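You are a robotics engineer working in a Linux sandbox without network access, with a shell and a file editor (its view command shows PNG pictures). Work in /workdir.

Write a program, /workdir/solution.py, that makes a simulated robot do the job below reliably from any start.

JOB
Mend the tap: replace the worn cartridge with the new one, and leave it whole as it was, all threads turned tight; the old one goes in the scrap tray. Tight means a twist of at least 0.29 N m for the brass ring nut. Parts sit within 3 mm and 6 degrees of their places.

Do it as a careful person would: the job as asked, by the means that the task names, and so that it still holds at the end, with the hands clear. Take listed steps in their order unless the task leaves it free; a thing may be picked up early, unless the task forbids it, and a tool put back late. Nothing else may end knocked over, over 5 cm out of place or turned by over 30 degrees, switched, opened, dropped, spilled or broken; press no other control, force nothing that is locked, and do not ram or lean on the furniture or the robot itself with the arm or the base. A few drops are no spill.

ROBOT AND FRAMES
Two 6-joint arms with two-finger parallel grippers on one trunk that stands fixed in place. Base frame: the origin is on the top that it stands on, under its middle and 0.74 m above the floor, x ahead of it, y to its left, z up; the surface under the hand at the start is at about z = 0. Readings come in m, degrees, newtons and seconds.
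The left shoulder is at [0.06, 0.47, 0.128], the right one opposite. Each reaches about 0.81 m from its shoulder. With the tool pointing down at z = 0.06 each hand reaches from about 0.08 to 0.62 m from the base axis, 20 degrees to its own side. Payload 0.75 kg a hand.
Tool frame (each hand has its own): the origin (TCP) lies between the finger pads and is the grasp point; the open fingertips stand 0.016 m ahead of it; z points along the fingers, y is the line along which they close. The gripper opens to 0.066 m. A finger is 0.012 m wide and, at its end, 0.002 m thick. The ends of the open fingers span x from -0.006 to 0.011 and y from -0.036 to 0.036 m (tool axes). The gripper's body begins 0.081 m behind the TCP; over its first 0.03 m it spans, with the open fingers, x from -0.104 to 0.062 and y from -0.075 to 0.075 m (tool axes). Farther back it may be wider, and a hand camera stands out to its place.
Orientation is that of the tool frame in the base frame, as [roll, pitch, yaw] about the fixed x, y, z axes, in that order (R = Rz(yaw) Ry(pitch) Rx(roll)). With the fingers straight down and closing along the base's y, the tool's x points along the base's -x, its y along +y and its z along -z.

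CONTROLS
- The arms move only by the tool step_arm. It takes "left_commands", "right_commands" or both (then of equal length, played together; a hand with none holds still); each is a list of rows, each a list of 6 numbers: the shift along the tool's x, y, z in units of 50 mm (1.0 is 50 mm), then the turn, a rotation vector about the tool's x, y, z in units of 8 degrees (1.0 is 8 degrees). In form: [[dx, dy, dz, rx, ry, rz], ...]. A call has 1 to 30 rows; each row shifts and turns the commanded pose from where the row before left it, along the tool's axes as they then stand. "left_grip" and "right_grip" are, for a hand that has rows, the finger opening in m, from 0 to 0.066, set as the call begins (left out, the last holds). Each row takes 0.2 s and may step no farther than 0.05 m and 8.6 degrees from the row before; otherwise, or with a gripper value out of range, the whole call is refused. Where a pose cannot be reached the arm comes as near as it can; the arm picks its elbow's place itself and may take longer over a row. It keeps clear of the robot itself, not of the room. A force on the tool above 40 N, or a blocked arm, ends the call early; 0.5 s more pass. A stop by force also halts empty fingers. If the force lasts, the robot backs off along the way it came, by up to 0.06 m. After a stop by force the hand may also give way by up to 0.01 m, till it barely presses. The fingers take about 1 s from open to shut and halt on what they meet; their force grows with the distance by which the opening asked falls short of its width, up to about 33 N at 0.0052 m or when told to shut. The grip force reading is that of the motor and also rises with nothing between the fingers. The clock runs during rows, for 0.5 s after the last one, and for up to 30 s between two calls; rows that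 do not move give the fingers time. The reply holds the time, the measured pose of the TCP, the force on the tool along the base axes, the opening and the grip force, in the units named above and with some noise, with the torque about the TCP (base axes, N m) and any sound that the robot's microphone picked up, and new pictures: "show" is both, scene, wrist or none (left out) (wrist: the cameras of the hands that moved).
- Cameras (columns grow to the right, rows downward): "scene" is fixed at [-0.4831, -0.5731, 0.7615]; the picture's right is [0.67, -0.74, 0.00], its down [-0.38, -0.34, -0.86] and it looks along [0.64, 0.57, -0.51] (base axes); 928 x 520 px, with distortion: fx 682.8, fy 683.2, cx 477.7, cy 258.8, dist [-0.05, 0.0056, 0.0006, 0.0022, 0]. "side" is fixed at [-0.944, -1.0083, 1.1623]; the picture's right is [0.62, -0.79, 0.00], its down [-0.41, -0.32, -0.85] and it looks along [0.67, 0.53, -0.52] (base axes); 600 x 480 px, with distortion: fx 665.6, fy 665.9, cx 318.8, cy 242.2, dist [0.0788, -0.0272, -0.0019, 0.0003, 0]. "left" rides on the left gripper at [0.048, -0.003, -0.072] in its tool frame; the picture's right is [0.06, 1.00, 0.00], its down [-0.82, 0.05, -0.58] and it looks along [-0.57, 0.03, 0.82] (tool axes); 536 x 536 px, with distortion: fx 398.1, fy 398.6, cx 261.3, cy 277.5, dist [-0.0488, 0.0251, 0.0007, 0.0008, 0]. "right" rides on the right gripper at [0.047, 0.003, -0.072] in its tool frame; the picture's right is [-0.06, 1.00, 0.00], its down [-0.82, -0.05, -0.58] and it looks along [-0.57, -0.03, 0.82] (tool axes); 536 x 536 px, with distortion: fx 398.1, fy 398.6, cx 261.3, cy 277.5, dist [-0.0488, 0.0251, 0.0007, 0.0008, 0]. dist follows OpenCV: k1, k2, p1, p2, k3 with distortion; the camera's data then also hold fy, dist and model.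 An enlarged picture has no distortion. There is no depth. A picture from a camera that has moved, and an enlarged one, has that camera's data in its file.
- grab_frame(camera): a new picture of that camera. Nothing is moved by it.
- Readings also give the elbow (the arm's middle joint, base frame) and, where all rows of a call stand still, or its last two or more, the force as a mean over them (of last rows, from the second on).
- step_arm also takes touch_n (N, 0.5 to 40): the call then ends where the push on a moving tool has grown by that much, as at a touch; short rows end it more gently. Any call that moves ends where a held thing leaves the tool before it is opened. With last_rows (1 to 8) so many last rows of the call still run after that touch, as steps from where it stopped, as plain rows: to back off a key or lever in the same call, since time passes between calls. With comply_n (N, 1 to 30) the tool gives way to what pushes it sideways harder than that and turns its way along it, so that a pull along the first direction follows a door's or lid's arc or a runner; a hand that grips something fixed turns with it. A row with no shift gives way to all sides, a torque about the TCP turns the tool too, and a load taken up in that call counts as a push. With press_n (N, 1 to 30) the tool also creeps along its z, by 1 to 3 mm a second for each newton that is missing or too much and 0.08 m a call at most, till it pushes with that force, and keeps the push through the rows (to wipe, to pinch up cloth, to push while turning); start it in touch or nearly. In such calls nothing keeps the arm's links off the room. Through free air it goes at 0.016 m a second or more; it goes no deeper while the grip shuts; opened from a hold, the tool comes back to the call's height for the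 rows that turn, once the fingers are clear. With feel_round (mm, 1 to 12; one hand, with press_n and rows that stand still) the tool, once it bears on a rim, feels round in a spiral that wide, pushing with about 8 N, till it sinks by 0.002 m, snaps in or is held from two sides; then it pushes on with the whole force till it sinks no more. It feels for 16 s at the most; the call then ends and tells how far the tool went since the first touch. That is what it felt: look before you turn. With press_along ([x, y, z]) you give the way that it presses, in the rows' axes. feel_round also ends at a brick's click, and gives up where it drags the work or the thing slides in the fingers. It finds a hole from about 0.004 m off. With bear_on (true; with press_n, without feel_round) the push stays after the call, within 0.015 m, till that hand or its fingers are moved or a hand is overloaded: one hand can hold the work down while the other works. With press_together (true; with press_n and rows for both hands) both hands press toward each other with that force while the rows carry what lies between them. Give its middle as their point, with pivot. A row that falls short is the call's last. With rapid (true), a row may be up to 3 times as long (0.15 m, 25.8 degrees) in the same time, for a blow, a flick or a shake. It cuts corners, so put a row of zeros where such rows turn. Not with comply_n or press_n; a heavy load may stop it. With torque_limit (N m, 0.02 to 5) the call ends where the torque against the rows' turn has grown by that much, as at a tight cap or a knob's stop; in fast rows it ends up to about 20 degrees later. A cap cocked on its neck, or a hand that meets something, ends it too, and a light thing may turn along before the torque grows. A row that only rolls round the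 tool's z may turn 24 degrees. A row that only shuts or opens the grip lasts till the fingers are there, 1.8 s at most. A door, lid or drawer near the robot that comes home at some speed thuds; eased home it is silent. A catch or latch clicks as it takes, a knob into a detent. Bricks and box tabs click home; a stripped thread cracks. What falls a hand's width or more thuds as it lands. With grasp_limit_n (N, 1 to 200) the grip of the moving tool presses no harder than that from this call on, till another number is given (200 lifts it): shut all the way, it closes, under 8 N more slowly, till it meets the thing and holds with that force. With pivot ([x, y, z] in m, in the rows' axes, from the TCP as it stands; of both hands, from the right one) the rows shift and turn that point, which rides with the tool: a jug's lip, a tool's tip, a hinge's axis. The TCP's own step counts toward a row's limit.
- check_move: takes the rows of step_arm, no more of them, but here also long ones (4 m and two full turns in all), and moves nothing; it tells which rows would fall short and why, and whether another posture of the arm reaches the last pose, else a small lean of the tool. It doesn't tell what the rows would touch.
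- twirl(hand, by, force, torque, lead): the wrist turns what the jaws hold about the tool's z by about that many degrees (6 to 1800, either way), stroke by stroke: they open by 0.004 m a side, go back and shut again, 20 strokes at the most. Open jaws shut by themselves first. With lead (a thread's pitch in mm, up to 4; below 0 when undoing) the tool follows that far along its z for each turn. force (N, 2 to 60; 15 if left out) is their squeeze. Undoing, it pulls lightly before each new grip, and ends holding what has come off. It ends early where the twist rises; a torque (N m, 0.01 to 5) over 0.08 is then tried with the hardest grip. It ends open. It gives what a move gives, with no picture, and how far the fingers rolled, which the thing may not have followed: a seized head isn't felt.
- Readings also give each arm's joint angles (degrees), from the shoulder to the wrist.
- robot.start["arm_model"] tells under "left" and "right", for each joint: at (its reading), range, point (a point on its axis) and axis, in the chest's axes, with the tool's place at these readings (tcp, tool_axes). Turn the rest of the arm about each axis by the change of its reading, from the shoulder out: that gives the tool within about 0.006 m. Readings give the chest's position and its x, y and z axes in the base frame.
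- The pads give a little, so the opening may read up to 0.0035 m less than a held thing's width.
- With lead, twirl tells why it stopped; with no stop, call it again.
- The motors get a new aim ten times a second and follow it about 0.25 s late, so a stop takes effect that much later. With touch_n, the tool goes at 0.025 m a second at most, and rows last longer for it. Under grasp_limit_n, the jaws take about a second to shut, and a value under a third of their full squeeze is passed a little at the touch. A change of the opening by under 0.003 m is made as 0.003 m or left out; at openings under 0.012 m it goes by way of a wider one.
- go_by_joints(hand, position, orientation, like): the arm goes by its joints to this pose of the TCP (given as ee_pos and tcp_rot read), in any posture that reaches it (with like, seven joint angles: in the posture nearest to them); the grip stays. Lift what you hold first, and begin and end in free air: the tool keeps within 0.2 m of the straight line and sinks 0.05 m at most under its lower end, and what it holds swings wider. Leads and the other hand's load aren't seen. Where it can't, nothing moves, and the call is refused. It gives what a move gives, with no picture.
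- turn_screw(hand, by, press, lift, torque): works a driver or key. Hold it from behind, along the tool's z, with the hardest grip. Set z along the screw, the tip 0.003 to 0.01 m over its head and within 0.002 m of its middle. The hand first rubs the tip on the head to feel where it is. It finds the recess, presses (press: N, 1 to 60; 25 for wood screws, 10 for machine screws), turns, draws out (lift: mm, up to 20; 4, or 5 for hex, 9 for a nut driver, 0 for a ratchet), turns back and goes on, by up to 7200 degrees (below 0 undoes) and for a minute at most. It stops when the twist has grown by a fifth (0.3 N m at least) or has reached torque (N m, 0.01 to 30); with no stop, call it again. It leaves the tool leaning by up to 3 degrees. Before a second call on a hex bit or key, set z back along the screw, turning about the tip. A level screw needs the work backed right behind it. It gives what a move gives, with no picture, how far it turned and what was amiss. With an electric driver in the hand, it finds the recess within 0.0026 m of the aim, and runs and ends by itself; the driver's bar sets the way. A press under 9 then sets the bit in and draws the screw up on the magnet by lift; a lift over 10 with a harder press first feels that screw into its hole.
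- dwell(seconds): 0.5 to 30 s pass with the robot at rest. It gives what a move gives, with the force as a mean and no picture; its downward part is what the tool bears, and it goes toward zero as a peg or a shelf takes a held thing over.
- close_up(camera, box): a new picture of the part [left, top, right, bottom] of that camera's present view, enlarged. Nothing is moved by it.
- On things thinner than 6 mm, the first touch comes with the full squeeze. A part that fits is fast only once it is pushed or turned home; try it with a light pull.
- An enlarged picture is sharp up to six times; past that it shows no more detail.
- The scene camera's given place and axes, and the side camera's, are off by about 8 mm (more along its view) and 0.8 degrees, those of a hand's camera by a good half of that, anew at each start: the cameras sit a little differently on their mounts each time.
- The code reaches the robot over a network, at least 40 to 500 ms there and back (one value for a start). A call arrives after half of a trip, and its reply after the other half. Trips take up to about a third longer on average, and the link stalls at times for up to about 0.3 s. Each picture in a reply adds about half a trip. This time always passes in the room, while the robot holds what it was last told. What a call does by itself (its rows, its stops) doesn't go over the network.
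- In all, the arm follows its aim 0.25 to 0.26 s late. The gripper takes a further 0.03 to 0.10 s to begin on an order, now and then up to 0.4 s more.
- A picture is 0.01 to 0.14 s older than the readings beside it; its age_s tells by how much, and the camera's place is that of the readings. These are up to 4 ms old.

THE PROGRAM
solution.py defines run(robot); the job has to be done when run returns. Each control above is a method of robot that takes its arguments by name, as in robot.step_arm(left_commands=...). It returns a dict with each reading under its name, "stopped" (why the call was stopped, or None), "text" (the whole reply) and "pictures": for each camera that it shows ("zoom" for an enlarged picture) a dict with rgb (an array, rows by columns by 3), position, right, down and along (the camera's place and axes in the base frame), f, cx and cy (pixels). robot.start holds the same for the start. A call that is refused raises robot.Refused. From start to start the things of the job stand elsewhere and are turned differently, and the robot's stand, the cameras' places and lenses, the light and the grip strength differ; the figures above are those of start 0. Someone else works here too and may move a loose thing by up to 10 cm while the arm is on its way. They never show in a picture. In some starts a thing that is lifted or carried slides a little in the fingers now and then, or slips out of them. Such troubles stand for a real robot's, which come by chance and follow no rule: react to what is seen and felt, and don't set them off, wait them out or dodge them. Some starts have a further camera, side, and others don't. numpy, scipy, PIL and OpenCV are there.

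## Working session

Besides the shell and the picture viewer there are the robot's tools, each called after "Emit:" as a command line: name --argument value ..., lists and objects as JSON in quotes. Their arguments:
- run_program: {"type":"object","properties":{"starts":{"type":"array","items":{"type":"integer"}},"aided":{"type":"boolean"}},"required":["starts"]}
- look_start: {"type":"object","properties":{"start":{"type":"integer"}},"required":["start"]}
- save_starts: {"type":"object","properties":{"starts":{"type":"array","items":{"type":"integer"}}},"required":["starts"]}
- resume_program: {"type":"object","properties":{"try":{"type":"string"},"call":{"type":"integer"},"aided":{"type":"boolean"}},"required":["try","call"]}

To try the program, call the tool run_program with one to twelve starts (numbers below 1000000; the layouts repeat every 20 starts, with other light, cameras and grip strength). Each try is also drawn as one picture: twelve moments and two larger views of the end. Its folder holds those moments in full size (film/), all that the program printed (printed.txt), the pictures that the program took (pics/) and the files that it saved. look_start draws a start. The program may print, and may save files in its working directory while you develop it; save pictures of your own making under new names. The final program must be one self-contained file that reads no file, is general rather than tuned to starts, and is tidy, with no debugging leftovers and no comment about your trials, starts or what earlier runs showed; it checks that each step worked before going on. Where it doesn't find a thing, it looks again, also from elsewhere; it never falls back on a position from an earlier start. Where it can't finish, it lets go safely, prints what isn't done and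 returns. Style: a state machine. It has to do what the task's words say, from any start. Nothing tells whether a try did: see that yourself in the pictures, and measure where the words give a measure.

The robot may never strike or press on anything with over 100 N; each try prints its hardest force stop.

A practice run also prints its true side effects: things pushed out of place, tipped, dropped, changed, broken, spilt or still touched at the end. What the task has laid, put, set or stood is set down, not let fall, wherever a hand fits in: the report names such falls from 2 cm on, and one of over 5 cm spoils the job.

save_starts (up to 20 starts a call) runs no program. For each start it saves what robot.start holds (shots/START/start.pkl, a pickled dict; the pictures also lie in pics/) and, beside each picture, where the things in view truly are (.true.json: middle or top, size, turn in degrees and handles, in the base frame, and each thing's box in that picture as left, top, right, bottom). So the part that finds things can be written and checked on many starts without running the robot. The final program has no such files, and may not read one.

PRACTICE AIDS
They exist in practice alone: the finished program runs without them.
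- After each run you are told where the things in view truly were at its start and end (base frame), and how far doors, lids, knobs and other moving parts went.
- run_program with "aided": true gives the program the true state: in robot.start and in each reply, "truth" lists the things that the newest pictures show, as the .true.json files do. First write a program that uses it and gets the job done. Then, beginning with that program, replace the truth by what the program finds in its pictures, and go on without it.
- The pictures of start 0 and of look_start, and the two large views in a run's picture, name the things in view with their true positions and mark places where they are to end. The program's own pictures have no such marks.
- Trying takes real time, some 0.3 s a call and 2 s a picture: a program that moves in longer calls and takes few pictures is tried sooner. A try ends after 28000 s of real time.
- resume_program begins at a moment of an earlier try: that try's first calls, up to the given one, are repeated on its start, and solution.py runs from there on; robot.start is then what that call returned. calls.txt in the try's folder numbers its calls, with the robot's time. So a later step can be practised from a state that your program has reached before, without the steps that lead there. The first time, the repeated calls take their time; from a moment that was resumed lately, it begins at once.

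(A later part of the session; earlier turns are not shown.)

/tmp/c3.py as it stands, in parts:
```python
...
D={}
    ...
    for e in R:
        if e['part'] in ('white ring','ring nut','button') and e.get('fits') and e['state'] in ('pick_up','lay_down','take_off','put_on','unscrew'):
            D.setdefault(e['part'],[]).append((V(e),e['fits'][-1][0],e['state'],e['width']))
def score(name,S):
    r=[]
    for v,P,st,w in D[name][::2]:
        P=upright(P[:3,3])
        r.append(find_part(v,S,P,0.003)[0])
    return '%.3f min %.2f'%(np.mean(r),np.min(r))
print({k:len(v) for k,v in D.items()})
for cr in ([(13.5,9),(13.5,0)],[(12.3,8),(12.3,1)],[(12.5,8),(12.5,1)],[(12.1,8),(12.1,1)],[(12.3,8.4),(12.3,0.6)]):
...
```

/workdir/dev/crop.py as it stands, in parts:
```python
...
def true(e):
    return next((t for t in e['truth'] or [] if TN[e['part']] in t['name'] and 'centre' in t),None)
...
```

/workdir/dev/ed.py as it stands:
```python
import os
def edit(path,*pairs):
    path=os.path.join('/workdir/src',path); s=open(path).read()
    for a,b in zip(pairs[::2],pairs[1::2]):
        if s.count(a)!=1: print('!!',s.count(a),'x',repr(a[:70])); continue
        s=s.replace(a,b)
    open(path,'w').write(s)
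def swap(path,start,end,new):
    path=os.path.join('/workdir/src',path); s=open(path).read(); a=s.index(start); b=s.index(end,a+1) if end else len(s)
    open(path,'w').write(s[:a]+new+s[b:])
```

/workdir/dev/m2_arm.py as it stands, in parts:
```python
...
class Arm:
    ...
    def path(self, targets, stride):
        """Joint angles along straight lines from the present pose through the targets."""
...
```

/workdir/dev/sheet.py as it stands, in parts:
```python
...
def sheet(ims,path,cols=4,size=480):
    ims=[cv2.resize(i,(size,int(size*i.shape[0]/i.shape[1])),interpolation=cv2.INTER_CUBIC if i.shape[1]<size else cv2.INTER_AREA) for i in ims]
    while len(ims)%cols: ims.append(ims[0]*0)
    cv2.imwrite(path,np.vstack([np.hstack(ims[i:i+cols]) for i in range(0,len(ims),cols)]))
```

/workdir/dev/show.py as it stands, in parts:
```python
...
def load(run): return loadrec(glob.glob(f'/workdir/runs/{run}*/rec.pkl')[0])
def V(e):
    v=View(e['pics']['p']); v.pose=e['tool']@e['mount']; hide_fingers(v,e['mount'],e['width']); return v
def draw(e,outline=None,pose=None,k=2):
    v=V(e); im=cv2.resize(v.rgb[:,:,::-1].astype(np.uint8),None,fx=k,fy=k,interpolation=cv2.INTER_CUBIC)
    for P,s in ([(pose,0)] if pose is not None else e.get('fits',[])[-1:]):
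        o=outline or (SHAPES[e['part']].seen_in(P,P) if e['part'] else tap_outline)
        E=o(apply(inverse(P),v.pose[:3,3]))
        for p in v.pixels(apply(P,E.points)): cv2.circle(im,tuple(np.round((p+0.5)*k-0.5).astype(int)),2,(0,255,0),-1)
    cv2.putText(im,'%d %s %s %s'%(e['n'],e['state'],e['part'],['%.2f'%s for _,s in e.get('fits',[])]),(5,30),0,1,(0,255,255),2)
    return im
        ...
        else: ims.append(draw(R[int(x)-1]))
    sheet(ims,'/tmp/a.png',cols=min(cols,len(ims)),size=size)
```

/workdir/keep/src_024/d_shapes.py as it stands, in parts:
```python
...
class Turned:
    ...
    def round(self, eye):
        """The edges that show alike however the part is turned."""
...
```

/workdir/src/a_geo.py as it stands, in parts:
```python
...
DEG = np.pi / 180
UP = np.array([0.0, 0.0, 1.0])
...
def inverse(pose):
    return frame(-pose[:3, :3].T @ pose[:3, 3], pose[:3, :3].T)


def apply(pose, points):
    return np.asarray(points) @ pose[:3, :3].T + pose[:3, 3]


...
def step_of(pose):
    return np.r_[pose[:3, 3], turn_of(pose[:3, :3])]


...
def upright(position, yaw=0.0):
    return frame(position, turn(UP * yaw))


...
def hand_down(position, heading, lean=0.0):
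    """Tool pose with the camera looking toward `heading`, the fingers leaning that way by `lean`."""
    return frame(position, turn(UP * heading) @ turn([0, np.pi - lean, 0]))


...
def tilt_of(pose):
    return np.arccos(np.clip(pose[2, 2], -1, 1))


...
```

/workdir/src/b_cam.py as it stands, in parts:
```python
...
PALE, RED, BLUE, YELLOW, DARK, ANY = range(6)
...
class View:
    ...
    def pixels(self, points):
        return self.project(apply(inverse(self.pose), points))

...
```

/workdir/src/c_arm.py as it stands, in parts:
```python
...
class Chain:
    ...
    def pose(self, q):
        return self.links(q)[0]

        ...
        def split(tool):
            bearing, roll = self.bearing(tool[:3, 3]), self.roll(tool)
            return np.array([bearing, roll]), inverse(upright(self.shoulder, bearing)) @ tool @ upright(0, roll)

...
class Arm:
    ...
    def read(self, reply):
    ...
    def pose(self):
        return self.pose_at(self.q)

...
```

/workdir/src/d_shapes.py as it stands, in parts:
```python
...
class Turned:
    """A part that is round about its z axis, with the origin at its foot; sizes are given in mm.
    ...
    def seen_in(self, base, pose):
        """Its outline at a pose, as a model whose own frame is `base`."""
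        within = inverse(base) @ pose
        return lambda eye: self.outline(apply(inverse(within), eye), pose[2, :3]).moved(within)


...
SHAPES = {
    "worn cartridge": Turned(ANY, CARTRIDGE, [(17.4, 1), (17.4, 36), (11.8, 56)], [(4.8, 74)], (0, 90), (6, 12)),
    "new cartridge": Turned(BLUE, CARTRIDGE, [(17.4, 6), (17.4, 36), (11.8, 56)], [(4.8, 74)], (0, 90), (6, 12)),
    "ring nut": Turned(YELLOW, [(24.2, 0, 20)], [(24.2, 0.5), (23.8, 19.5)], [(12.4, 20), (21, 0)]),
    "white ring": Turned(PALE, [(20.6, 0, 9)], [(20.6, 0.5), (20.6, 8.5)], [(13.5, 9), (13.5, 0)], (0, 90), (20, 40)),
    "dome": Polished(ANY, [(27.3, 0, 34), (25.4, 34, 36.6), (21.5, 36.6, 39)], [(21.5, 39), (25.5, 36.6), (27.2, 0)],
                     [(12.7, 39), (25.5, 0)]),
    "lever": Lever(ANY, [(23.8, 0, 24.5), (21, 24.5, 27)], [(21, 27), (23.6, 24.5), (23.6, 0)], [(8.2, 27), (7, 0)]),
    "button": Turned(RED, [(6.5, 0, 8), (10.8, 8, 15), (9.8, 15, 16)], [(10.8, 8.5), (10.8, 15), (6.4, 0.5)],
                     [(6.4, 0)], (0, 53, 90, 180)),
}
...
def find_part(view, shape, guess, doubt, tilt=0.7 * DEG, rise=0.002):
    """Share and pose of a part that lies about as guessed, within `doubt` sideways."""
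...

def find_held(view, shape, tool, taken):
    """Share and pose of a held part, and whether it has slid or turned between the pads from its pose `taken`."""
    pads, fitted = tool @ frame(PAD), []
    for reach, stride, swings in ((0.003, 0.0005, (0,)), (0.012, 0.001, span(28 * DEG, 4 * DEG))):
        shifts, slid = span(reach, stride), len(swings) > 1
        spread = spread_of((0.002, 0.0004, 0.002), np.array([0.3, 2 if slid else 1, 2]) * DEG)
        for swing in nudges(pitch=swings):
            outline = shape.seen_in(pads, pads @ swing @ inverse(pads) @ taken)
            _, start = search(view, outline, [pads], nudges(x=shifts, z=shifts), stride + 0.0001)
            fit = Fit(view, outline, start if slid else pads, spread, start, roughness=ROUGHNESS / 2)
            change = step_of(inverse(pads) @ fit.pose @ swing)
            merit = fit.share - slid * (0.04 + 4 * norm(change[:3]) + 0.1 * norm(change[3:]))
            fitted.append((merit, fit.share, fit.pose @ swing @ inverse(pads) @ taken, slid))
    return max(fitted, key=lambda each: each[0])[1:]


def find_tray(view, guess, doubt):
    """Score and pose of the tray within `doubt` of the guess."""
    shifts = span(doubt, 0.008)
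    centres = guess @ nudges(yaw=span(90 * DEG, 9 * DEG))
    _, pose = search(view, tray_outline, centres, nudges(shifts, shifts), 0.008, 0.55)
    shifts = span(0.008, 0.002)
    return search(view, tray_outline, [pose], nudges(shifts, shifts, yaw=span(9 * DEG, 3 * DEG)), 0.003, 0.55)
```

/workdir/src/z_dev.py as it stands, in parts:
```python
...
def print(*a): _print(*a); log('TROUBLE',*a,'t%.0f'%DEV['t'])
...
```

```bash
cd /workdir/dev; cat > /tmp/c4.py <<'E'
exec(open('/tmp/c3.py').read().split("print({k")[0])
for cr in ([(13.0,9),(13.0,0)],[(12.6,8.7),(12.6,0.3)],[(12.3,8.7),(12.3,.3)],[(13.2,9),(13.2,0)]):
    print('ring',cr,score('white ring',Turned(PALE,[(20.6,0,9)],[(20.6,.5),(20.6,8.5)],cr)))
s0=[(6.5, 0, 8), (10.8, 8, 15), (9.8, 15, 16)]
for s,r,c in ((s0,[(10.8,8.5),(10.8,15),(6.4,.5),(10,15.8)],[(6.4,0),(10.8,8)]),([(6.5,0,8),(10.8,8,15.4)],[(10.8,8.5),(10.8,15.3),(6.4,.5)],[(6.4,0),(10.8,8)]),([(6.5,0,8),(10.8,8,15.2),(9.5,15.2,16)],[(10.8,8.5),(10.8,15.1),(6.4,.5)],[(6.4,0),(10.8,8)]),([(6.5,0,8),(10.8,8,15.2),(9.5,15.2,16)],[(10.8,8.5),(10.8,15.1),(6.4,.5),(9.5,16)],[(6.4,0),(10.8,8)])):
    print('button',s,r,c,score('button',Turned(RED,s,r,c)))
S=Turned(YELLOW,[(24.2,0,19),(23.2,19,20)],[(24.2,.5),(24.1,19),(23.2,20)],[(12.4,20),(21,0)])
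ims=[]
for v,P,st,w in D['ring nut']:
    s,Q=find_part(v,S,upright(P[:3,3]),0.003)
    if s<0.7:
        im=cv2.resize(v.rgb[:,:,::-1].astype(np.uint8),None,fx=2,fy=2)
        for p in v.pixels(apply(Q,S.seen_in(Q,Q)(apply(inverse(Q),v.pose[:3,3])).points)): cv2.circle(im,tuple(np.round(p*2+.5).astype(int)),2,(0,255,0),-1)
        cv2.putText(im,'%s %.2f'%(st,s),(5,40),0,1.4,(0,255,255),2); ims.append(im)
sheet(ims[:8],'/tmp/a.png',cols=4,size=480)
E
time python3 /tmp/c4.py
```

```text
ring [(13.0, 9), (13.0, 0)] 0.633 min 0.56
ring [(12.6, 8.7), (12.6, 0.3)] 0.611 min 0.54
ring [(12.3, 8.7), (12.3, 0.3)] 0.759 min 0.67
ring [(13.2, 9), (13.2, 0)] 0.654 min 0.53
button [(6.5, 0, 8), (10.8, 8, 15), (9.8, 15, 16)] [(10.8, 8.5), (10.8, 15), (6.4, 0.5), (10, 15.8)] [(6.4, 0), (10.8, 8)] 0.944 min 0.71
button [(6.5, 0, 8), (10.8, 8, 15.4)] [(10.8, 8.5), (10.8, 15.3), (6.4, 0.5)] [(6.4, 0), (10.8, 8)] 0.977 min 0.72
button [(6.5, 0, 8), (10.8, 8, 15.2), (9.5, 15.2, 16)] [(10.8, 8.5), (10.8, 15.1), (6.4, 0.5)] [(6.4, 0), (10.8, 8)] 0.976 min 0.72
button [(6.5, 0, 8), (10.8, 8, 15.2), (9.5, 15.2, 16)] [(10.8, 8.5), (10.8, 15.1), (6.4, 0.5), (9.5, 16)] [(6.4, 0), (10.8, 8)] 0.976 min 0.72
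real	0m7.716s
user	0m7.561s
sys	0m0.372s
```

View /tmp/a.png

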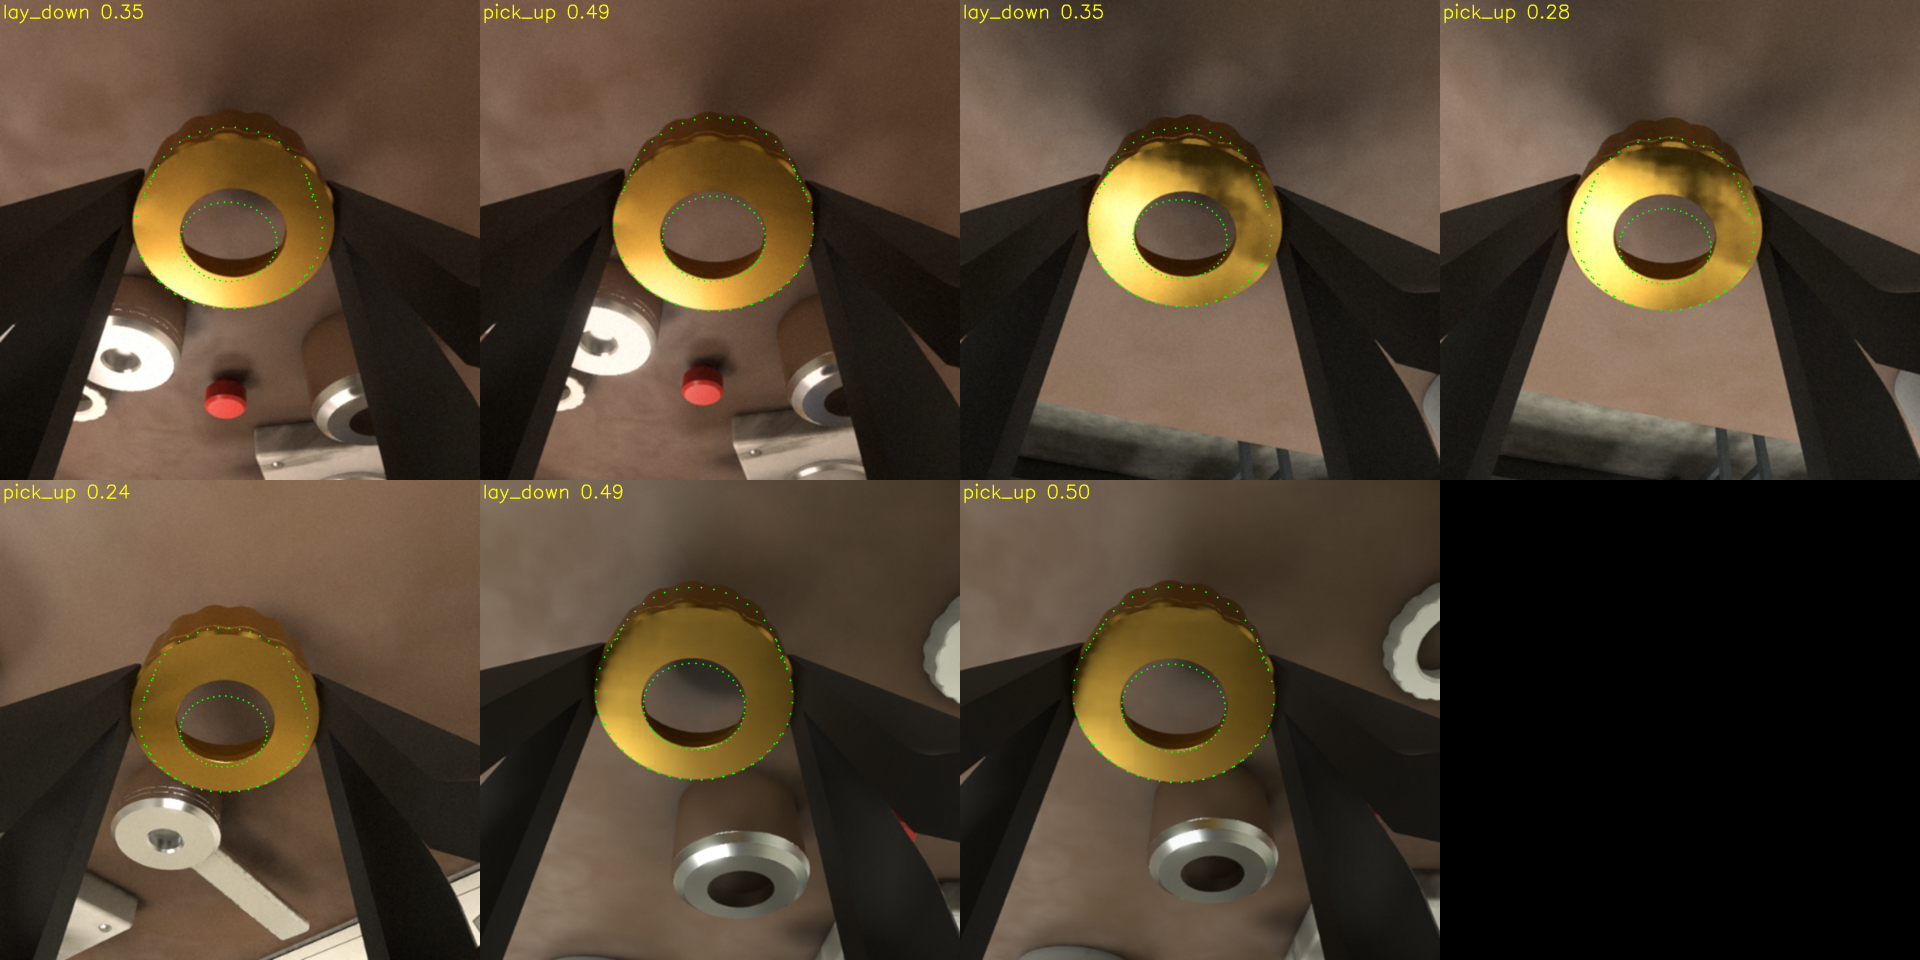

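```bash
cd /workdir/dev; cat > /tmp/c4.py <<'E'
exec(open('/tmp/c3.py').read().split("print({k")[0])
def score(name,S):
    r=[];d=[]
    for v,P,st,w in D[name]:
        P=upright(P[:3,3]); s,Q=find_part(v,S,P,0.003)
        r.append(s); d.append((Q-P)[:3,3]*1e3)
    return '%.3f min %.2f'%(np.mean(r),np.min(r)), np.round(np.median(d,0),2), np.round(abs(np.array(d)).max(0),1)
for cr in ([(12.3,8.7),(12.3,.3)],[(12.1,8.7),(12.1,.3)],[(11.9,8.7),(11.9,.3)],[(12.1,8.7),(12.1,.3),(20.3,9),(20.3,0)]):
    print('ring',cr,score('white ring',Turned(PALE,[(20.6,0,9)],[(20.6,.5),(20.6,8.5)],cr)))
for s,r,c in (([(24.2,0,19),(23.2,19,20)],[(24.2,.5),(24.1,19),(23.2,20)],[(12.4,20),(21,0),(23.2,20)]),
  ([(24.2,0,19.3),(23.4,19.3,20)],[(24.2,.5),(24.1,19.3)],[(12.4,20),(21,0),(23.4,20)]),
  ([(24.2,0,19.3),(23.4,19.3,20)],[(24.2,.5),(24.1,19.3),(23.4,20)],[(12.4,20),(21,0),(23.4,20)]),
  ([(24.2,0,19.3),(23.4,19.3,20)],[(24.2,.5),(24.1,19.3),(23.4,20)],[(12.4,20),(21,0),(23.0,20)]),
  ([(24,0,19.6),(23.4,19.6,20)],[(24,.5),(24,19.6)],[(12.4,20),(21,0),(23.2,20)]),
  ([(24,0,19.6),(23.4,19.6,20)],[(24,.5),(24,19.6)],[(12.4,20),(21,0),(23.8,19.7)]),
  ([(24.2,0,20)],[(24.2,.5),(23.8,19.5)],[(12.4,20),(21,0)]),):
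    print('nut',s,r,c,score('ring nut',Turned(YELLOW,s,r,c)))
E
time python3 /tmp/c4.py
```

```text
ring [(12.3, 8.7), (12.3, 0.3)] ('0.762 min 0.67', array([ 0.1 , -0.02, -1.15]), array([1.3, 4.6, 5.1]))
ring [(12.1, 8.7), (12.1, 0.3)] ('0.856 min 0.48', array([-0.05,  0.19,  0.28]), array([1.8, 3.6, 5.8]))
ring [(11.9, 8.7), (11.9, 0.3)] ('0.792 min 0.54', array([-0.43,  0.53,  1.29]), array([2.8, 3.9, 6.3]))
ring [(12.1, 8.7), (12.1, 0.3), (20.3, 9), (20.3, 0)] ('0.800 min 0.44', array([-0.2 ,  0.21,  0.46]), array([1.8, 2.5, 6.1]))
nut [(24.2, 0, 19), (23.2, 19, 20)] [(24.2, 0.5), (24.1, 19), (23.2, 20)] [(12.4, 20), (21, 0), (23.2, 20)] ('0.745 min 0.25', array([0.06, 0.23, 1.2 ]), array([3.5, 6.5, 4.4]))
nut [(24.2, 0, 19.3), (23.4, 19.3, 20)] [(24.2, 0.5), (24.1, 19.3)] [(12.4, 20), (21, 0), (23.4, 20)] ('0.768 min 0.24', array([0.03, 0.19, 0.68]), array([3.7, 6.5, 3.9]))
nut [(24.2, 0, 19.3), (23.4, 19.3, 20)] [(24.2, 0.5), (24.1, 19.3), (23.4, 20)] [(12.4, 20), (21, 0), (23.4, 20)] ('0.794 min 0.27', array([0.07, 0.19, 0.88]), array([3.9, 6.8, 4.5]))
nut [(24.2, 0, 19.3), (23.4, 19.3, 20)] [(24.2, 0.5), (24.1, 19.3), (23.4, 20)] [(12.4, 20), (21, 0), (23.0, 20)] ('0.648 min 0.24', array([-0.01,  0.05,  0.5 ]), array([3.3, 6.3, 3.7]))
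nut [(24, 0, 19.6), (23.4, 19.6, 20)] [(24, 0.5), (24, 19.6)] [(12.4, 20), (21, 0), (23.2, 20)] ('0.652 min 0.28', array([0.07, 0.36, 1.07]), array([2.8, 4.5, 3.3]))
nut [(24, 0, 19.6), (23.4, 19.6, 20)] [(24, 0.5), (24, 19.6)] [(12.4, 20), (21, 0), (23.8, 19.7)] ('0.728 min 0.26', array([0.02, 0.08, 0.11]), array([3.1, 4.7, 3.2]))
nut [(24.2, 0, 20)] [(24.2, 0.5), (23.8, 19.5)] [(12.4, 20), (21, 0)] ('0.723 min 0.27', array([ 0.01,  0.01, -0.03]), array([4.3, 4.8, 2.8]))
real	0m13.869s
user	0m13.751s
sys	0m0.308s
```

```bash
cd /workdir/dev; cat > /tmp/c5.py <<'E'
import sys,itertools
sys.path.insert(0,'/workdir/dev')
from crop import *
S=Turned(YELLOW,[(24.2,0,19.3),(23.4,19.3,20)],[(24.2,.5),(24.1,19.3),(23.4,20)],[(12.4,20),(21,0),(23.4,20)])
for run in ['023_start10','023_start13','023_start9','023_start12','021_start2','023_start14']:
    R=load(run)
    for e in R:
        if e['part']=='ring nut' and e.get('fits'):
            P,s0=e['fits'][-1]; v=V(e); s,Q=find_part(v,S,upright(P[:3,3]),0.003)
            if s<0.7 or s0<0.7: print(run,e['n'],e['state'],'old %.2f new %.2f'%(s0,s),np.round(apply(inverse(e['tool']),P[:3,3])*1e3,1),np.round(apply(inverse(e['tool']),Q[:3,3])*1e3,1),'w %.1f'%(e['width']*1e3),[k for k in e])
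E
time python3 /tmp/c5.py | cut -c1-200
```

```text
023_start13 44 unscrew old 0.60 new 0.77 [-0.6  0.  18.7] [-0.9 -0.1 18.7] w 47.9 ['n', 't', 'state', 'part', 'hand', 'pics', 'tool', 'mount', 'width', 'tap', 'truth', 'grip', 'pose', 'q', 'fits']
023_start13 45 lay_down old 0.26 new 0.34 [-10.2  -0.2  25.9] [-6.7 -0.8 24. ] w 47.9 ['n', 't', 'state', 'part', 'hand', 'pics', 'tool', 'mount', 'width', 'tap', 'truth', 'grip', 'pose', 'q', 'fits']
023_start13 67 pick_up old 0.16 new 0.56 [-9.5  0.1 21.2] [-2.7 -0.1 19.3] w 48.3 ['n', 't', 'state', 'part', 'hand', 'pics', 'tool', 'mount', 'width', 'tap', 'truth', 'grip', 'pose', 'q', 'fits']
023_start13 68 put_on old 0.68 new 0.82 [-2.1 -0.  19.1] [-1.3  0.  18.4] w 48.3 ['n', 't', 'state', 'part', 'hand', 'pics', 'tool', 'mount', 'width', 'tap', 'truth', 'grip', 'pose', 'q', 'fits']
023_start9 43 unscrew old 0.66 new 0.85 [-0.3  0.  19.6] [-0.1 -0.2 19.3] w 47.4 ['n', 't', 'state', 'part', 'hand', 'pics', 'tool', 'mount', 'width', 'tap', 'truth', 'grip', 'pose', 'q', 'fits']
023_start9 44 lay_down old 0.23 new 0.42 [-8.7 -0.1 23.5] [-4.4 -0.9 23.5] w 47.4 ['n', 't', 'state', 'part', 'hand', 'pics', 'tool', 'mount', 'width', 'tap', 'truth', 'grip', 'pose', 'q', 'fits']
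023_start9 61 pick_up old 0.30 new 0.37 [-10.4  -0.   26.2] [-6.2 -1.2 24. ] w 47.4 ['n', 't', 'state', 'part', 'hand', 'pics', 'tool', 'mount', 'width', 'tap', 'truth', 'grip', 'pose', 'q', 'fits']
023_start9 62 put_on old 0.60 new 0.83 [-1.  -0.1 18.7] [-0.4  0.1 18.3] w 47.4 ['n', 't', 'state', 'part', 'hand', 'pics', 'tool', 'mount', 'width', 'tap', 'truth', 'grip', 'pose', 'q', 'fits']
023_start12 43 unscrew old 0.64 new 0.82 [-0.7  0.  20.5] [-1.  -0.1 20.5] w 47.5 ['n', 't', 'state', 'part', 'hand', 'pics', 'tool', 'mount', 'width', 'tap', 'truth', 'grip', 'pose', 'q', 'fits']
023_start12 61 pick_up old 0.33 new 0.27 [-12.9   0.   29. ] [-9.1 -0.1 28.4] w 48.2 ['n', 't', 'state', 'part', 'hand', 'pics', 'tool', 'mount', 'width', 'tap', 'truth', 'grip', 'pose', 'q', 'fits']
021_start2 43 unscrew old 0.61 new 0.84 [-0.9  0.1 20. ] [-1.  -0.  19.9] w 47.6 ['n', 't', 'state', 'part', 'hand', 'pics', 'tool', 'mount', 'width', 'tap', 'truth', 'grip', 'pose', 'q', 'fits']
021_start2 67 put_on old 0.67 new 0.86 [ 1.   0.1 19.2] [ 1.4  0.2 18.8] w 47.6 ['n', 't', 'state', 'part', 'hand', 'pics', 'tool', 'mount', 'width', 'tap', 'truth', 'grip', 'pose', 'q', 'fits']
023_start14 43 unscrew old 0.46 new 0.81 [-4.4  0.  22.9] [-0.7 -0.  20.3] w 48.2 ['n', 't', 'state', 'part', 'hand', 'pics', 'tool', 'mount', 'width', 'tap', 'truth', 'grip', 'pose', 'q', 'fits']
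023_start14 44 lay_down old 0.26 new 0.70 [-8.  -0.  25.2] [-1.2  0.  20.7] w 48.2 ['n', 't', 'state', 'part', 'hand', 'pics', 'tool', 'mount', 'width', 'tap', 'truth', 'grip', 'pose', 'q', 'fits']
023_start14 61 pick_up old 0.27 new 0.67 [-7.3  0.1 23.2] [-0.7  0.  19.1] w 48.2 ['n', 't', 'state', 'part', 'hand', 'pics', 'tool', 'mount', 'width', 'tap', 'truth', 'grip', 'pose', 'q', 'fits']
023_start14 62 put_on old 0.45 new 0.83 [-3.4  0.1 21.7] [ 0.   0.2 18.6] w 48.2 ['n', 't', 'state', 'part', 'hand', 'pics', 'tool', 'mount', 'width', 'tap', 'truth', 'grip', 'pose', 'q', 'fits']
real	0m3.853s
user	0m3.915s
sys	0m0.133s
```

```bash
cd /workdir/dev; PYTHONPATH=/workdir/dev python3 - <<'E'
from ed import *
edit('d_shapes.py',
'''    "ring nut": Turned(YELLOW, [(24.2, 0, 20)], [(24.2, 0.5), (23.8, 19.5)], [(12.4, 20), (21, 0)]),
    "white ring": Turned(PALE, [(20.6, 0, 9)], [(20.6, 0.5), (20.6, 8.5)], [(13.5, 9), (13.5, 0)], (0, 90), (20, 40)),
''','''    "ring nut": Turned(YELLOW, [(24.2, 0, 19.3), (23.4, 19.3, 20)], [(24.2, 0.5), (24.1, 19.3), (23.4, 20)],
                       [(12.4, 20), (23.4, 20), (21, 0)]),
    "white ring": Turned(PALE, [(20.6, 0, 9)], [(20.6, 0.5), (20.6, 8.5)], [(12.1, 8.7), (12.1, 0.3)], (0, 90),
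                         (20, 40)),
''',
'''    "button": Turned(RED, [(6.5, 0, 8), (10.8, 8, 15), (9.8, 15, 16)], [(10.8, 8.5), (10.8, 15), (6.4, 0.5)],
                     [(6.4, 0)], (0, 53, 90, 180)),''',
'''    "button": Turned(RED, [(6.5, 0, 8), (10.8, 8, 15.2), (9.5, 15.2, 16)],
                     [(10.8, 8.5), (10.8, 15.1), (9.5, 16), (6.4, 0.5)], [(6.4, 0), (10.8, 8)], (0, 53, 90, 180)),''')
E
cat > /workdir/dev/theld.py <<'E'
import sys,time
sys.path.insert(0,'/workdir/dev')
from crop import *
GR={'worn cartridge':.056,'new cartridge':.056,'ring nut':.019,'lever':.023,'white ring':.0178,'dome':.032,'button':.0255}
W={'worn cartridge':.0226,'new cartridge':.0226,'ring nut':.048,'lever':.0473,'white ring':.0408,'dome':.053,'button':.0203}
only=sys.argv[1].split(','); out={}; ims=[]
for run in sys.argv[2:]:
    for e in load(run):
        n=e['part']
        if not n or e['grip'] is None or abs(e['width']-W[n])>0.003 or (only!=['all'] and n not in only): continue
        G=hand_down(UP*GR[n],np.pi); t0=time.time(); S=SHAPES[n]; T=e['tool']; t=true(e)
        s,P,slid=find_held(V(e),S,T,T@inverse(G))
        d=step_of(inverse(T@inverse(G))@P); box=np.array([-0.0365,0,0.017]) if n=='lever' else S.middle
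        err=(apply(P,box)-t['centre'])*1e3 if t else np.zeros(3)
        out.setdefault(n,[]).append((s,slid,time.time()-t0,*(d[:3]*1e3),*err))
        if slid or s<0.45 or abs(d[:3]).max()>0.003:
            print(run,e['n'],e['state'],n,'%.2f'%s,slid,np.round(d*[1e3,1e3,1e3,57,57,57],1),'err',np.round(err,1),'tilt %.0f'%(tilt_of(P)/DEG),t and t['tilt'])
            ims.append(draw(e,pose=P))
for n,r in out.items():
    r=np.array(r,float); print(n,len(r),'share %.2f min %.2f slid %d cpu %.1f'%(r[:,0].mean(),r[:,0].min(),r[:,1].sum(),r[:,2].mean()),'d',np.round(np.median(r[:,3:6],0),1),np.round(r[:,3:6].std(0),1),'err',np.round(np.median(r[:,6:],0),1))
if ims: sheet(ims[:12],'/tmp/a.png',cols=4,size=480)
E
time python3 theld.py all 023_start10 023_start13 023_start9 023_start12 023_start5 023_start14 2>&1 | cut -c1-190
```

```text
023_start10 39 take_off white ring 0.67 True [-0.7  0.  -0.  -0.   1.3  0.1] err [ 2.9 -2.2 -0.6] tilt 1 0
023_start10 40 lay_down white ring 0.79 True [-0.8 -0.  -0.1  0.   1.5  0.1] err [ 3.3  0.1 -0.8] tilt 3 1
023_start13 45 lay_down ring nut 0.75 True [-1.5  0.1 -0.1  0.1  0.9 -0.5] err [-0.2 -2.  -0.4] tilt 2 0
023_start13 52 pick_up worn cartridge 0.69 True [-2.4  0.1 -0.5  0.1 -0.3 -0. ] err [2.9 1.4 0.1] tilt 1 1
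023_start13 59 lay_down new cartridge 0.65 True [-0.5 -0.2 -1.2 -0.2  0.9  0.3] err [3.9 0.1 1.6] tilt 2 1
023_start13 88 put_on button 0.96 True [-1.5  0.1 -2.2  0.   4.8 -0.2] err [ 1.7  0.4 -0.1] tilt 5 0
023_start9 35 lay_down lever 0.77 True [ 0.9  0.1 -1.5  0.  -3.4  1. ] err [ 7.9 -2.8  0.3] tilt 3 3
023_start9 66 put_on white ring 0.64 True [-0.5 -0.  -1.5 -0.   2.2 -0.1] err [ 3.9 -3.3 -0.9] tilt 2 0
023_start12 31 take_off button 1.00 True [ 0.1  0.  -0.3  0.   4.7 -0. ] err [ 3.4 -7.2  0.3] tilt 5 0
023_start12 51 pick_up worn cartridge 0.74 True [-1.2  0.  -1.   0.2 -0.4 -0.1] err [2.2 0.9 2.9] tilt 1 0
023_start12 65 pick_up white ring 0.77 True [-0.3 -0.1 -1.6  0.   1.4 -0.1] err [ 2.2 -6.6  0.3] tilt 2 0
023_start12 80 put_on button 1.00 True [-2.1 -0.  -1.8 -0.   8.2  0. ] err [ 2.8 -6.7 -0.1] tilt 8 0
023_start5 40 take_off white ring 0.78 True [-2.7 -0.1 -1.3  0.   1.7  0.3] err [ 3.2 -5.3 -0.2] tilt 1 0
023_start5 57 pick_up new cartridge 0.68 True [-2.2 -0.1 -0.8 -0.   2.9  0.1] err [ 0.8 -6.2 -0.6] tilt 3 2
023_start5 58 put_on new cartridge 0.73 True [-2.  -0.2 -1.  -0.1  2.5  0.2] err [ 3.1 -5.7 -1.2] tilt 0 0
023_start5 80 put_on button 0.96 True [-1.5  0.1 -1.4 -0.   8.1 -0. ] err [ 2.1 -5.4  0.3] tilt 8 1
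023_start14 31 take_off button 1.00 True [-1.9 -0.   0.4  0.   7.9 -0. ] err [ 0.4 -1.8 -0.2] tilt 8 0
023_start14 41 lay_down white ring 0.78 True [-1.  -0.   0.   0.   1.7 -0.1] err [ 1.7 -3.1  1.2] tilt 2 1
023_start14 65 pick_up white ring 0.81 True [-0.2 -0.  -2.1 -0.   1.4 -0.1] err [ 1.3 -2.8  0.7] tilt 2 0
button 28 share 0.98 min 0.92 slid 5 cpu 0.2 d [-0.3  0.1 -1. ] [0.7 0.1 1. ] err [ 2.5 -2.7  0.6]
lever 24 share 0.76 min 0.58 slid 1 cpu 0.3 d [-0.3 -0.  -0.9] [0.6 0.1 0.6] err [ 2.9 -2.1 -1. ]
dome 22 share 0.89 min 0.78 slid 0 cpu 0.3 d [-0.3 -0.1 -0.5] [0.5 0.1 0.5] err [ 3.2 -2.   0.3]
white ring 22 share 0.72 min 0.63 slid 7 cpu 0.2 d [-0.3 -0.  -0.6] [1.  0.  0.8] err [ 2.2 -2.9 -0.1]
ring nut 20 share 0.79 min 0.70 slid 1 cpu 0.3 d [-0.6  0.  -0.3] [0.7 0.1 0.7] err [ 3.7 -3.1 -0.2]
worn cartridge 25 share 0.70 min 0.57 slid 2 cpu 0.2 d [-1.5  0.  -0.8] [0.7 0.1 0.5] err [2.  0.5 0.1]
new cartridge 12 share 0.71 min 0.65 slid 3 cpu 0.3 d [-1.  -0.  -1.1] [0.6 0.1 0.9] err [ 2.3 -2.6 -1.2]
real	0m42.019s
user	0m42.074s
sys	0m0.168s
```

```bash
cd /workdir/dev; python3 theld.py all 021_start5 021_start4 021_start6 023_start11 020_start6 2>&1 | cut -c1-190; grep -n -iE "slid|slip|left the" ../runs/02[013]*/log.txt | cut -c1-220 | head -20
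```

```text
021_start5 39 take_off white ring 0.76 True [-0.1  0.  -1.4  0.   1.6  0.2] err [ 2.8 -6.  -0.7] tilt 2 0
021_start5 40 lay_down white ring 0.75 True [-0.1  0.  -1.6  0.   1.5  0.1] err [ 0.5 -5.5  0.9] tilt 2 0
021_start5 50 pick_up worn cartridge 0.85 True [-0.8  0.  -0.1  0.1 -0.1 -0.1] err [ 2.  -2.6  0.1] tilt 1 0
021_start5 56 pick_up new cartridge 0.64 True [-3.4 -0.  -1.   0.   3.1 -0. ] err [ 0.4 -6.2 -0.2] tilt 3 3
021_start5 57 put_on new cartridge 0.63 True [-9.2 -0.1 -1.3 -0.1 10.2  0.3] err [ 3.9 -6.4 -1.5] tilt 11 11
021_start4 31 take_off button 1.00 True [-1.2  0.  -1.4  0.   4.8 -0. ] err [-4.7 -3.8 -0.1] tilt 5 1
021_start4 37 take_off dome 0.88 True [-0.7 -0.5 -6.7 -0.5 -1.3  1.3] err [-5.5 -4.8 -0.3] tilt 2 2
021_start4 38 lay_down dome 0.89 True [-0.6 -0.3 -6.7 -0.3 -1.3  1. ] err [-3.3 -4.4  0.1] tilt 1 1
021_start4 41 lay_down white ring 0.79 True [-0.5 -0.1 -1.3 -0.   1.2  0.1] err [-3.1 -4.5  0.3] tilt 2 1
021_start6 40 lay_down white ring 0.77 True [-0.1 -0.  -1.4  0.1  1.1 -0.2] err [ 5.3 -8.   1. ] tilt 2 1
023_start11 40 take_off white ring 0.75 True [-0.3 -0.1 -0.7  0.   1.4  0.3] err [-7.4 -2.4 -0.4] tilt 1 0
button 10 share 0.98 min 0.91 slid 1 cpu 0.2 d [-0.4  0.  -0.6] [0.5 0.1 0.7] err [ 0.8 -5.7  0.6]
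lever 8 share 0.77 min 0.52 slid 0 cpu 0.3 d [ 0.1  0.  -1.1] [0.3 0.1 0.4] err [-1.7 -4.6 -1.2]
dome 10 share 0.87 min 0.76 slid 2 cpu 0.3 d [-0.6 -0.1 -0.4] [0.4 0.1 2.6] err [ 1.2 -5.6  0.2]
white ring 10 share 0.72 min 0.61 slid 5 cpu 0.2 d [-0.1 -0.1 -1. ] [0.3 0.  0.4] err [ 0.8 -5.7 -0.1]
ring nut 10 share 0.81 min 0.73 slid 0 cpu 0.3 d [-0.5 -0.  -0.8] [0.4 0.  1.2] err [ 0.7 -5.  -0.4]
worn cartridge 16 share 0.74 min 0.61 slid 1 cpu 0.2 d [-1.9 -0.  -0.3] [0.5 0.1 0.7] err [-2.6 -3.  -0.1]
new cartridge 4 share 0.66 min 0.63 slid 2 cpu 0.3 d [-1.5 -0.1 -1.4] [4.  0.  0.2] err [ 0.8 -7.4 -1.4]
../runs/020_start6/log.txt:142:    ! t281 stopped in row 6 (left hand): the held thing left the tool; the commanded pose is now the measured one ['stopped in row 6 (left hand): the held thing left the tool; the commanded
../runs/020_start6/log.txt:144:TROUBLE take_off the left arm was stopped: stopped in row 6 (left hand): the held thing left the tool; the commanded pose is now the measured one t281
../runs/021_start4/log.txt:314:    ! t645 stopped in row 17 (left hand): the held thing left the tool; the commanded pose is now the measured one ['heard: thud', 'stopped in row 17 (left hand): the held thing left the to
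../runs/021_start4/log.txt:316:TROUBLE lay_down the left arm was stopped: stopped in row 17 (left hand): the held thing left the tool; the commanded pose is now the measured one t645
../runs/021_start6/log.txt:604:    ! t1029 stopped in row 5 (left hand): the held thing left the tool; the commanded pose is now the measured one ['stopped in row 5 (left hand): the held thing left the tool; the commande
../runs/021_start6/log.txt:606:TROUBLE pick_up the left arm was stopped: stopped in row 5 (left hand): the held thing left the tool; the commanded pose is now the measured one t1029
../runs/023_start11/log.txt:390:    ! t581 stopped in row 4 (left hand): the held thing left the tool; the commanded pose is now the measured one ['stopped in row 4 (left hand): the held thing left the tool; the commande
../runs/023_start11/log.txt:392:TROUBLE pick_up the left arm was stopped: stopped in row 4 (left hand): the held thing left the tool; the commanded pose is now the measured one t581
```

```bash
cd /workdir/dev; cat > /tmp/c6.py <<'E'
import sys,time
sys.path.insert(0,'/workdir/dev')
from crop import *
src=open('/workdir/src/d_shapes.py').read(); a=src.index('def find_held'); b=src.index('def find_tray')
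exec(src[a:b].replace('return max(fitted, key=lambda each: each[0])[1:]','return fitted'))
exec(open('/workdir/dev/theld.py').read().split('only=')[0].split('from crop import *')[1])
for run in '021_start5 021_start4 021_start6 023_start11 023_start10 023_start13 023_start9 023_start12 023_start5 023_start14'.split():
    for e in load(run):
        n=e['part']
        if not n or e['grip'] is None or abs(e['width']-W[n])>0.003: continue
        G=hand_down(UP*GR[n],np.pi); S=SHAPES[n]; T=e['tool']
        F=find_held(V(e),S,T,T@inverse(G)); b=max(F[1:],key=lambda f:f[0])
        if b[0]>F[0][0]: print(run,e['n'],n,'%.2f %.2f gain %.2f'%(F[0][1],b[1],b[0]-F[0][0]),*[np.round(step_of(inverse(T@inverse(G))@f[2])[[0,2,4]]*[1e3,1e3,57],1) for f in (F[0],b)])
E
python3 /tmp/c6.py
```

```text
021_start5 39 white ring 0.67 0.76 gain 0.03 [ 0.1 -1.4  0.7] [-0.1 -1.4  1.6]
021_start5 40 white ring 0.67 0.75 gain 0.03 [ 0.3 -1.3  0.3] [-0.1 -1.6  1.5]
021_start5 50 worn cartridge 0.68 0.85 gain 0.13 [-2.4 -0.8  0.7] [-0.8 -0.1 -0.1]
021_start5 56 new cartridge 0.48 0.64 gain 0.11 [-1.8 -3.1 -0.6] [-3.4 -1.   3.1]
021_start5 57 new cartridge 0.21 0.63 gain 0.35 [ 1.9 -3.3  0. ] [-9.2 -1.3 10.2]
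021_start4 31 button 0.92 1.00 gain 0.02 [-0.1 -0.8  0.7] [-1.2 -1.4  4.8]
021_start4 37 dome 0.35 0.88 gain 0.46 [-1.3 -5.8 -0.1] [-0.7 -6.7 -1.3]
021_start4 38 dome 0.27 0.89 gain 0.56 [-2.  -4.1  1.6] [-0.6 -6.7 -1.3]
021_start4 41 white ring 0.70 0.79 gain 0.03 [-0.1 -1.1 -0.2] [-0.5 -1.3  1.2]
021_start6 40 white ring 0.69 0.77 gain 0.03 [ 0.2 -1.2 -0. ] [-0.1 -1.4  1.1]
023_start11 40 white ring 0.66 0.75 gain 0.04 [-0.2 -0.7  0.7] [-0.3 -0.7  1.4]
023_start10 39 white ring 0.60 0.67 gain 0.03 [-0.4  0.1  0.3] [-0.7 -0.   1.3]
023_start10 40 white ring 0.73 0.79 gain 0.02 [-0.6 -0.2  0.5] [-0.8 -0.1  1.5]
023_start13 45 ring nut 0.68 0.75 gain 0.02 [-0.9  0.5  0.1] [-1.5 -0.1  0.9]
023_start13 52 worn cartridge 0.62 0.69 gain 0.02 [-2.4  0.1 -0. ] [-2.4 -0.5 -0.3]
023_start13 59 new cartridge 0.59 0.65 gain 0.01 [-0.3 -1.4  0.5] [-0.5 -1.2  0.9]
023_start13 88 button 0.90 0.96 gain 0.00 [-0.5 -1.8  0.4] [-1.5 -2.2  4.8]
023_start9 35 lever 0.71 0.77 gain 0.01 [ 0.9 -1.6 -3.4] [ 0.9 -1.5 -3.4]
023_start9 66 white ring 0.59 0.64 gain 0.00 [ 0.3 -0.5  0.2] [-0.5 -1.5  2.2]
023_start12 31 button 0.94 1.00 gain 0.01 [1.2 0.2 0.5] [ 0.1 -0.3  4.7]
023_start12 51 worn cartridge 0.66 0.74 gain 0.03 [-2.3 -1.7  0.1] [-1.2 -1.  -0.4]
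023_start12 65 white ring 0.68 0.77 gain 0.04 [-0.  -1.4  0.4] [-0.3 -1.6  1.4]
023_start12 80 button 0.86 1.00 gain 0.08 [-0.2 -1.   0.4] [-2.1 -1.8  8.2]
023_start5 40 white ring 0.69 0.78 gain 0.04 [-2.4 -1.1  0.8] [-2.7 -1.3  1.7]
023_start5 57 new cartridge 0.50 0.68 gain 0.13 [-1.4 -3.6 -0.7] [-2.2 -0.8  2.9]
023_start5 58 new cartridge 0.62 0.73 gain 0.06 [-1.5 -1.3  1.8] [-2.  -1.   2.5]
023_start5 80 button 0.88 0.96 gain 0.02 [ 0.1 -1.   0.5] [-1.5 -1.4  8.1]
023_start14 31 button 0.94 1.00 gain 0.01 [-0.5  0.6  0.5] [-1.9  0.4  7.9]
023_start14 41 white ring 0.70 0.78 gain 0.03 [-0.8  0.   0.4] [-1.   0.   1.7]
023_start14 65 white ring 0.67 0.81 gain 0.08 [-0.1 -2.1  0.6] [-0.2 -2.1  1.4]
```

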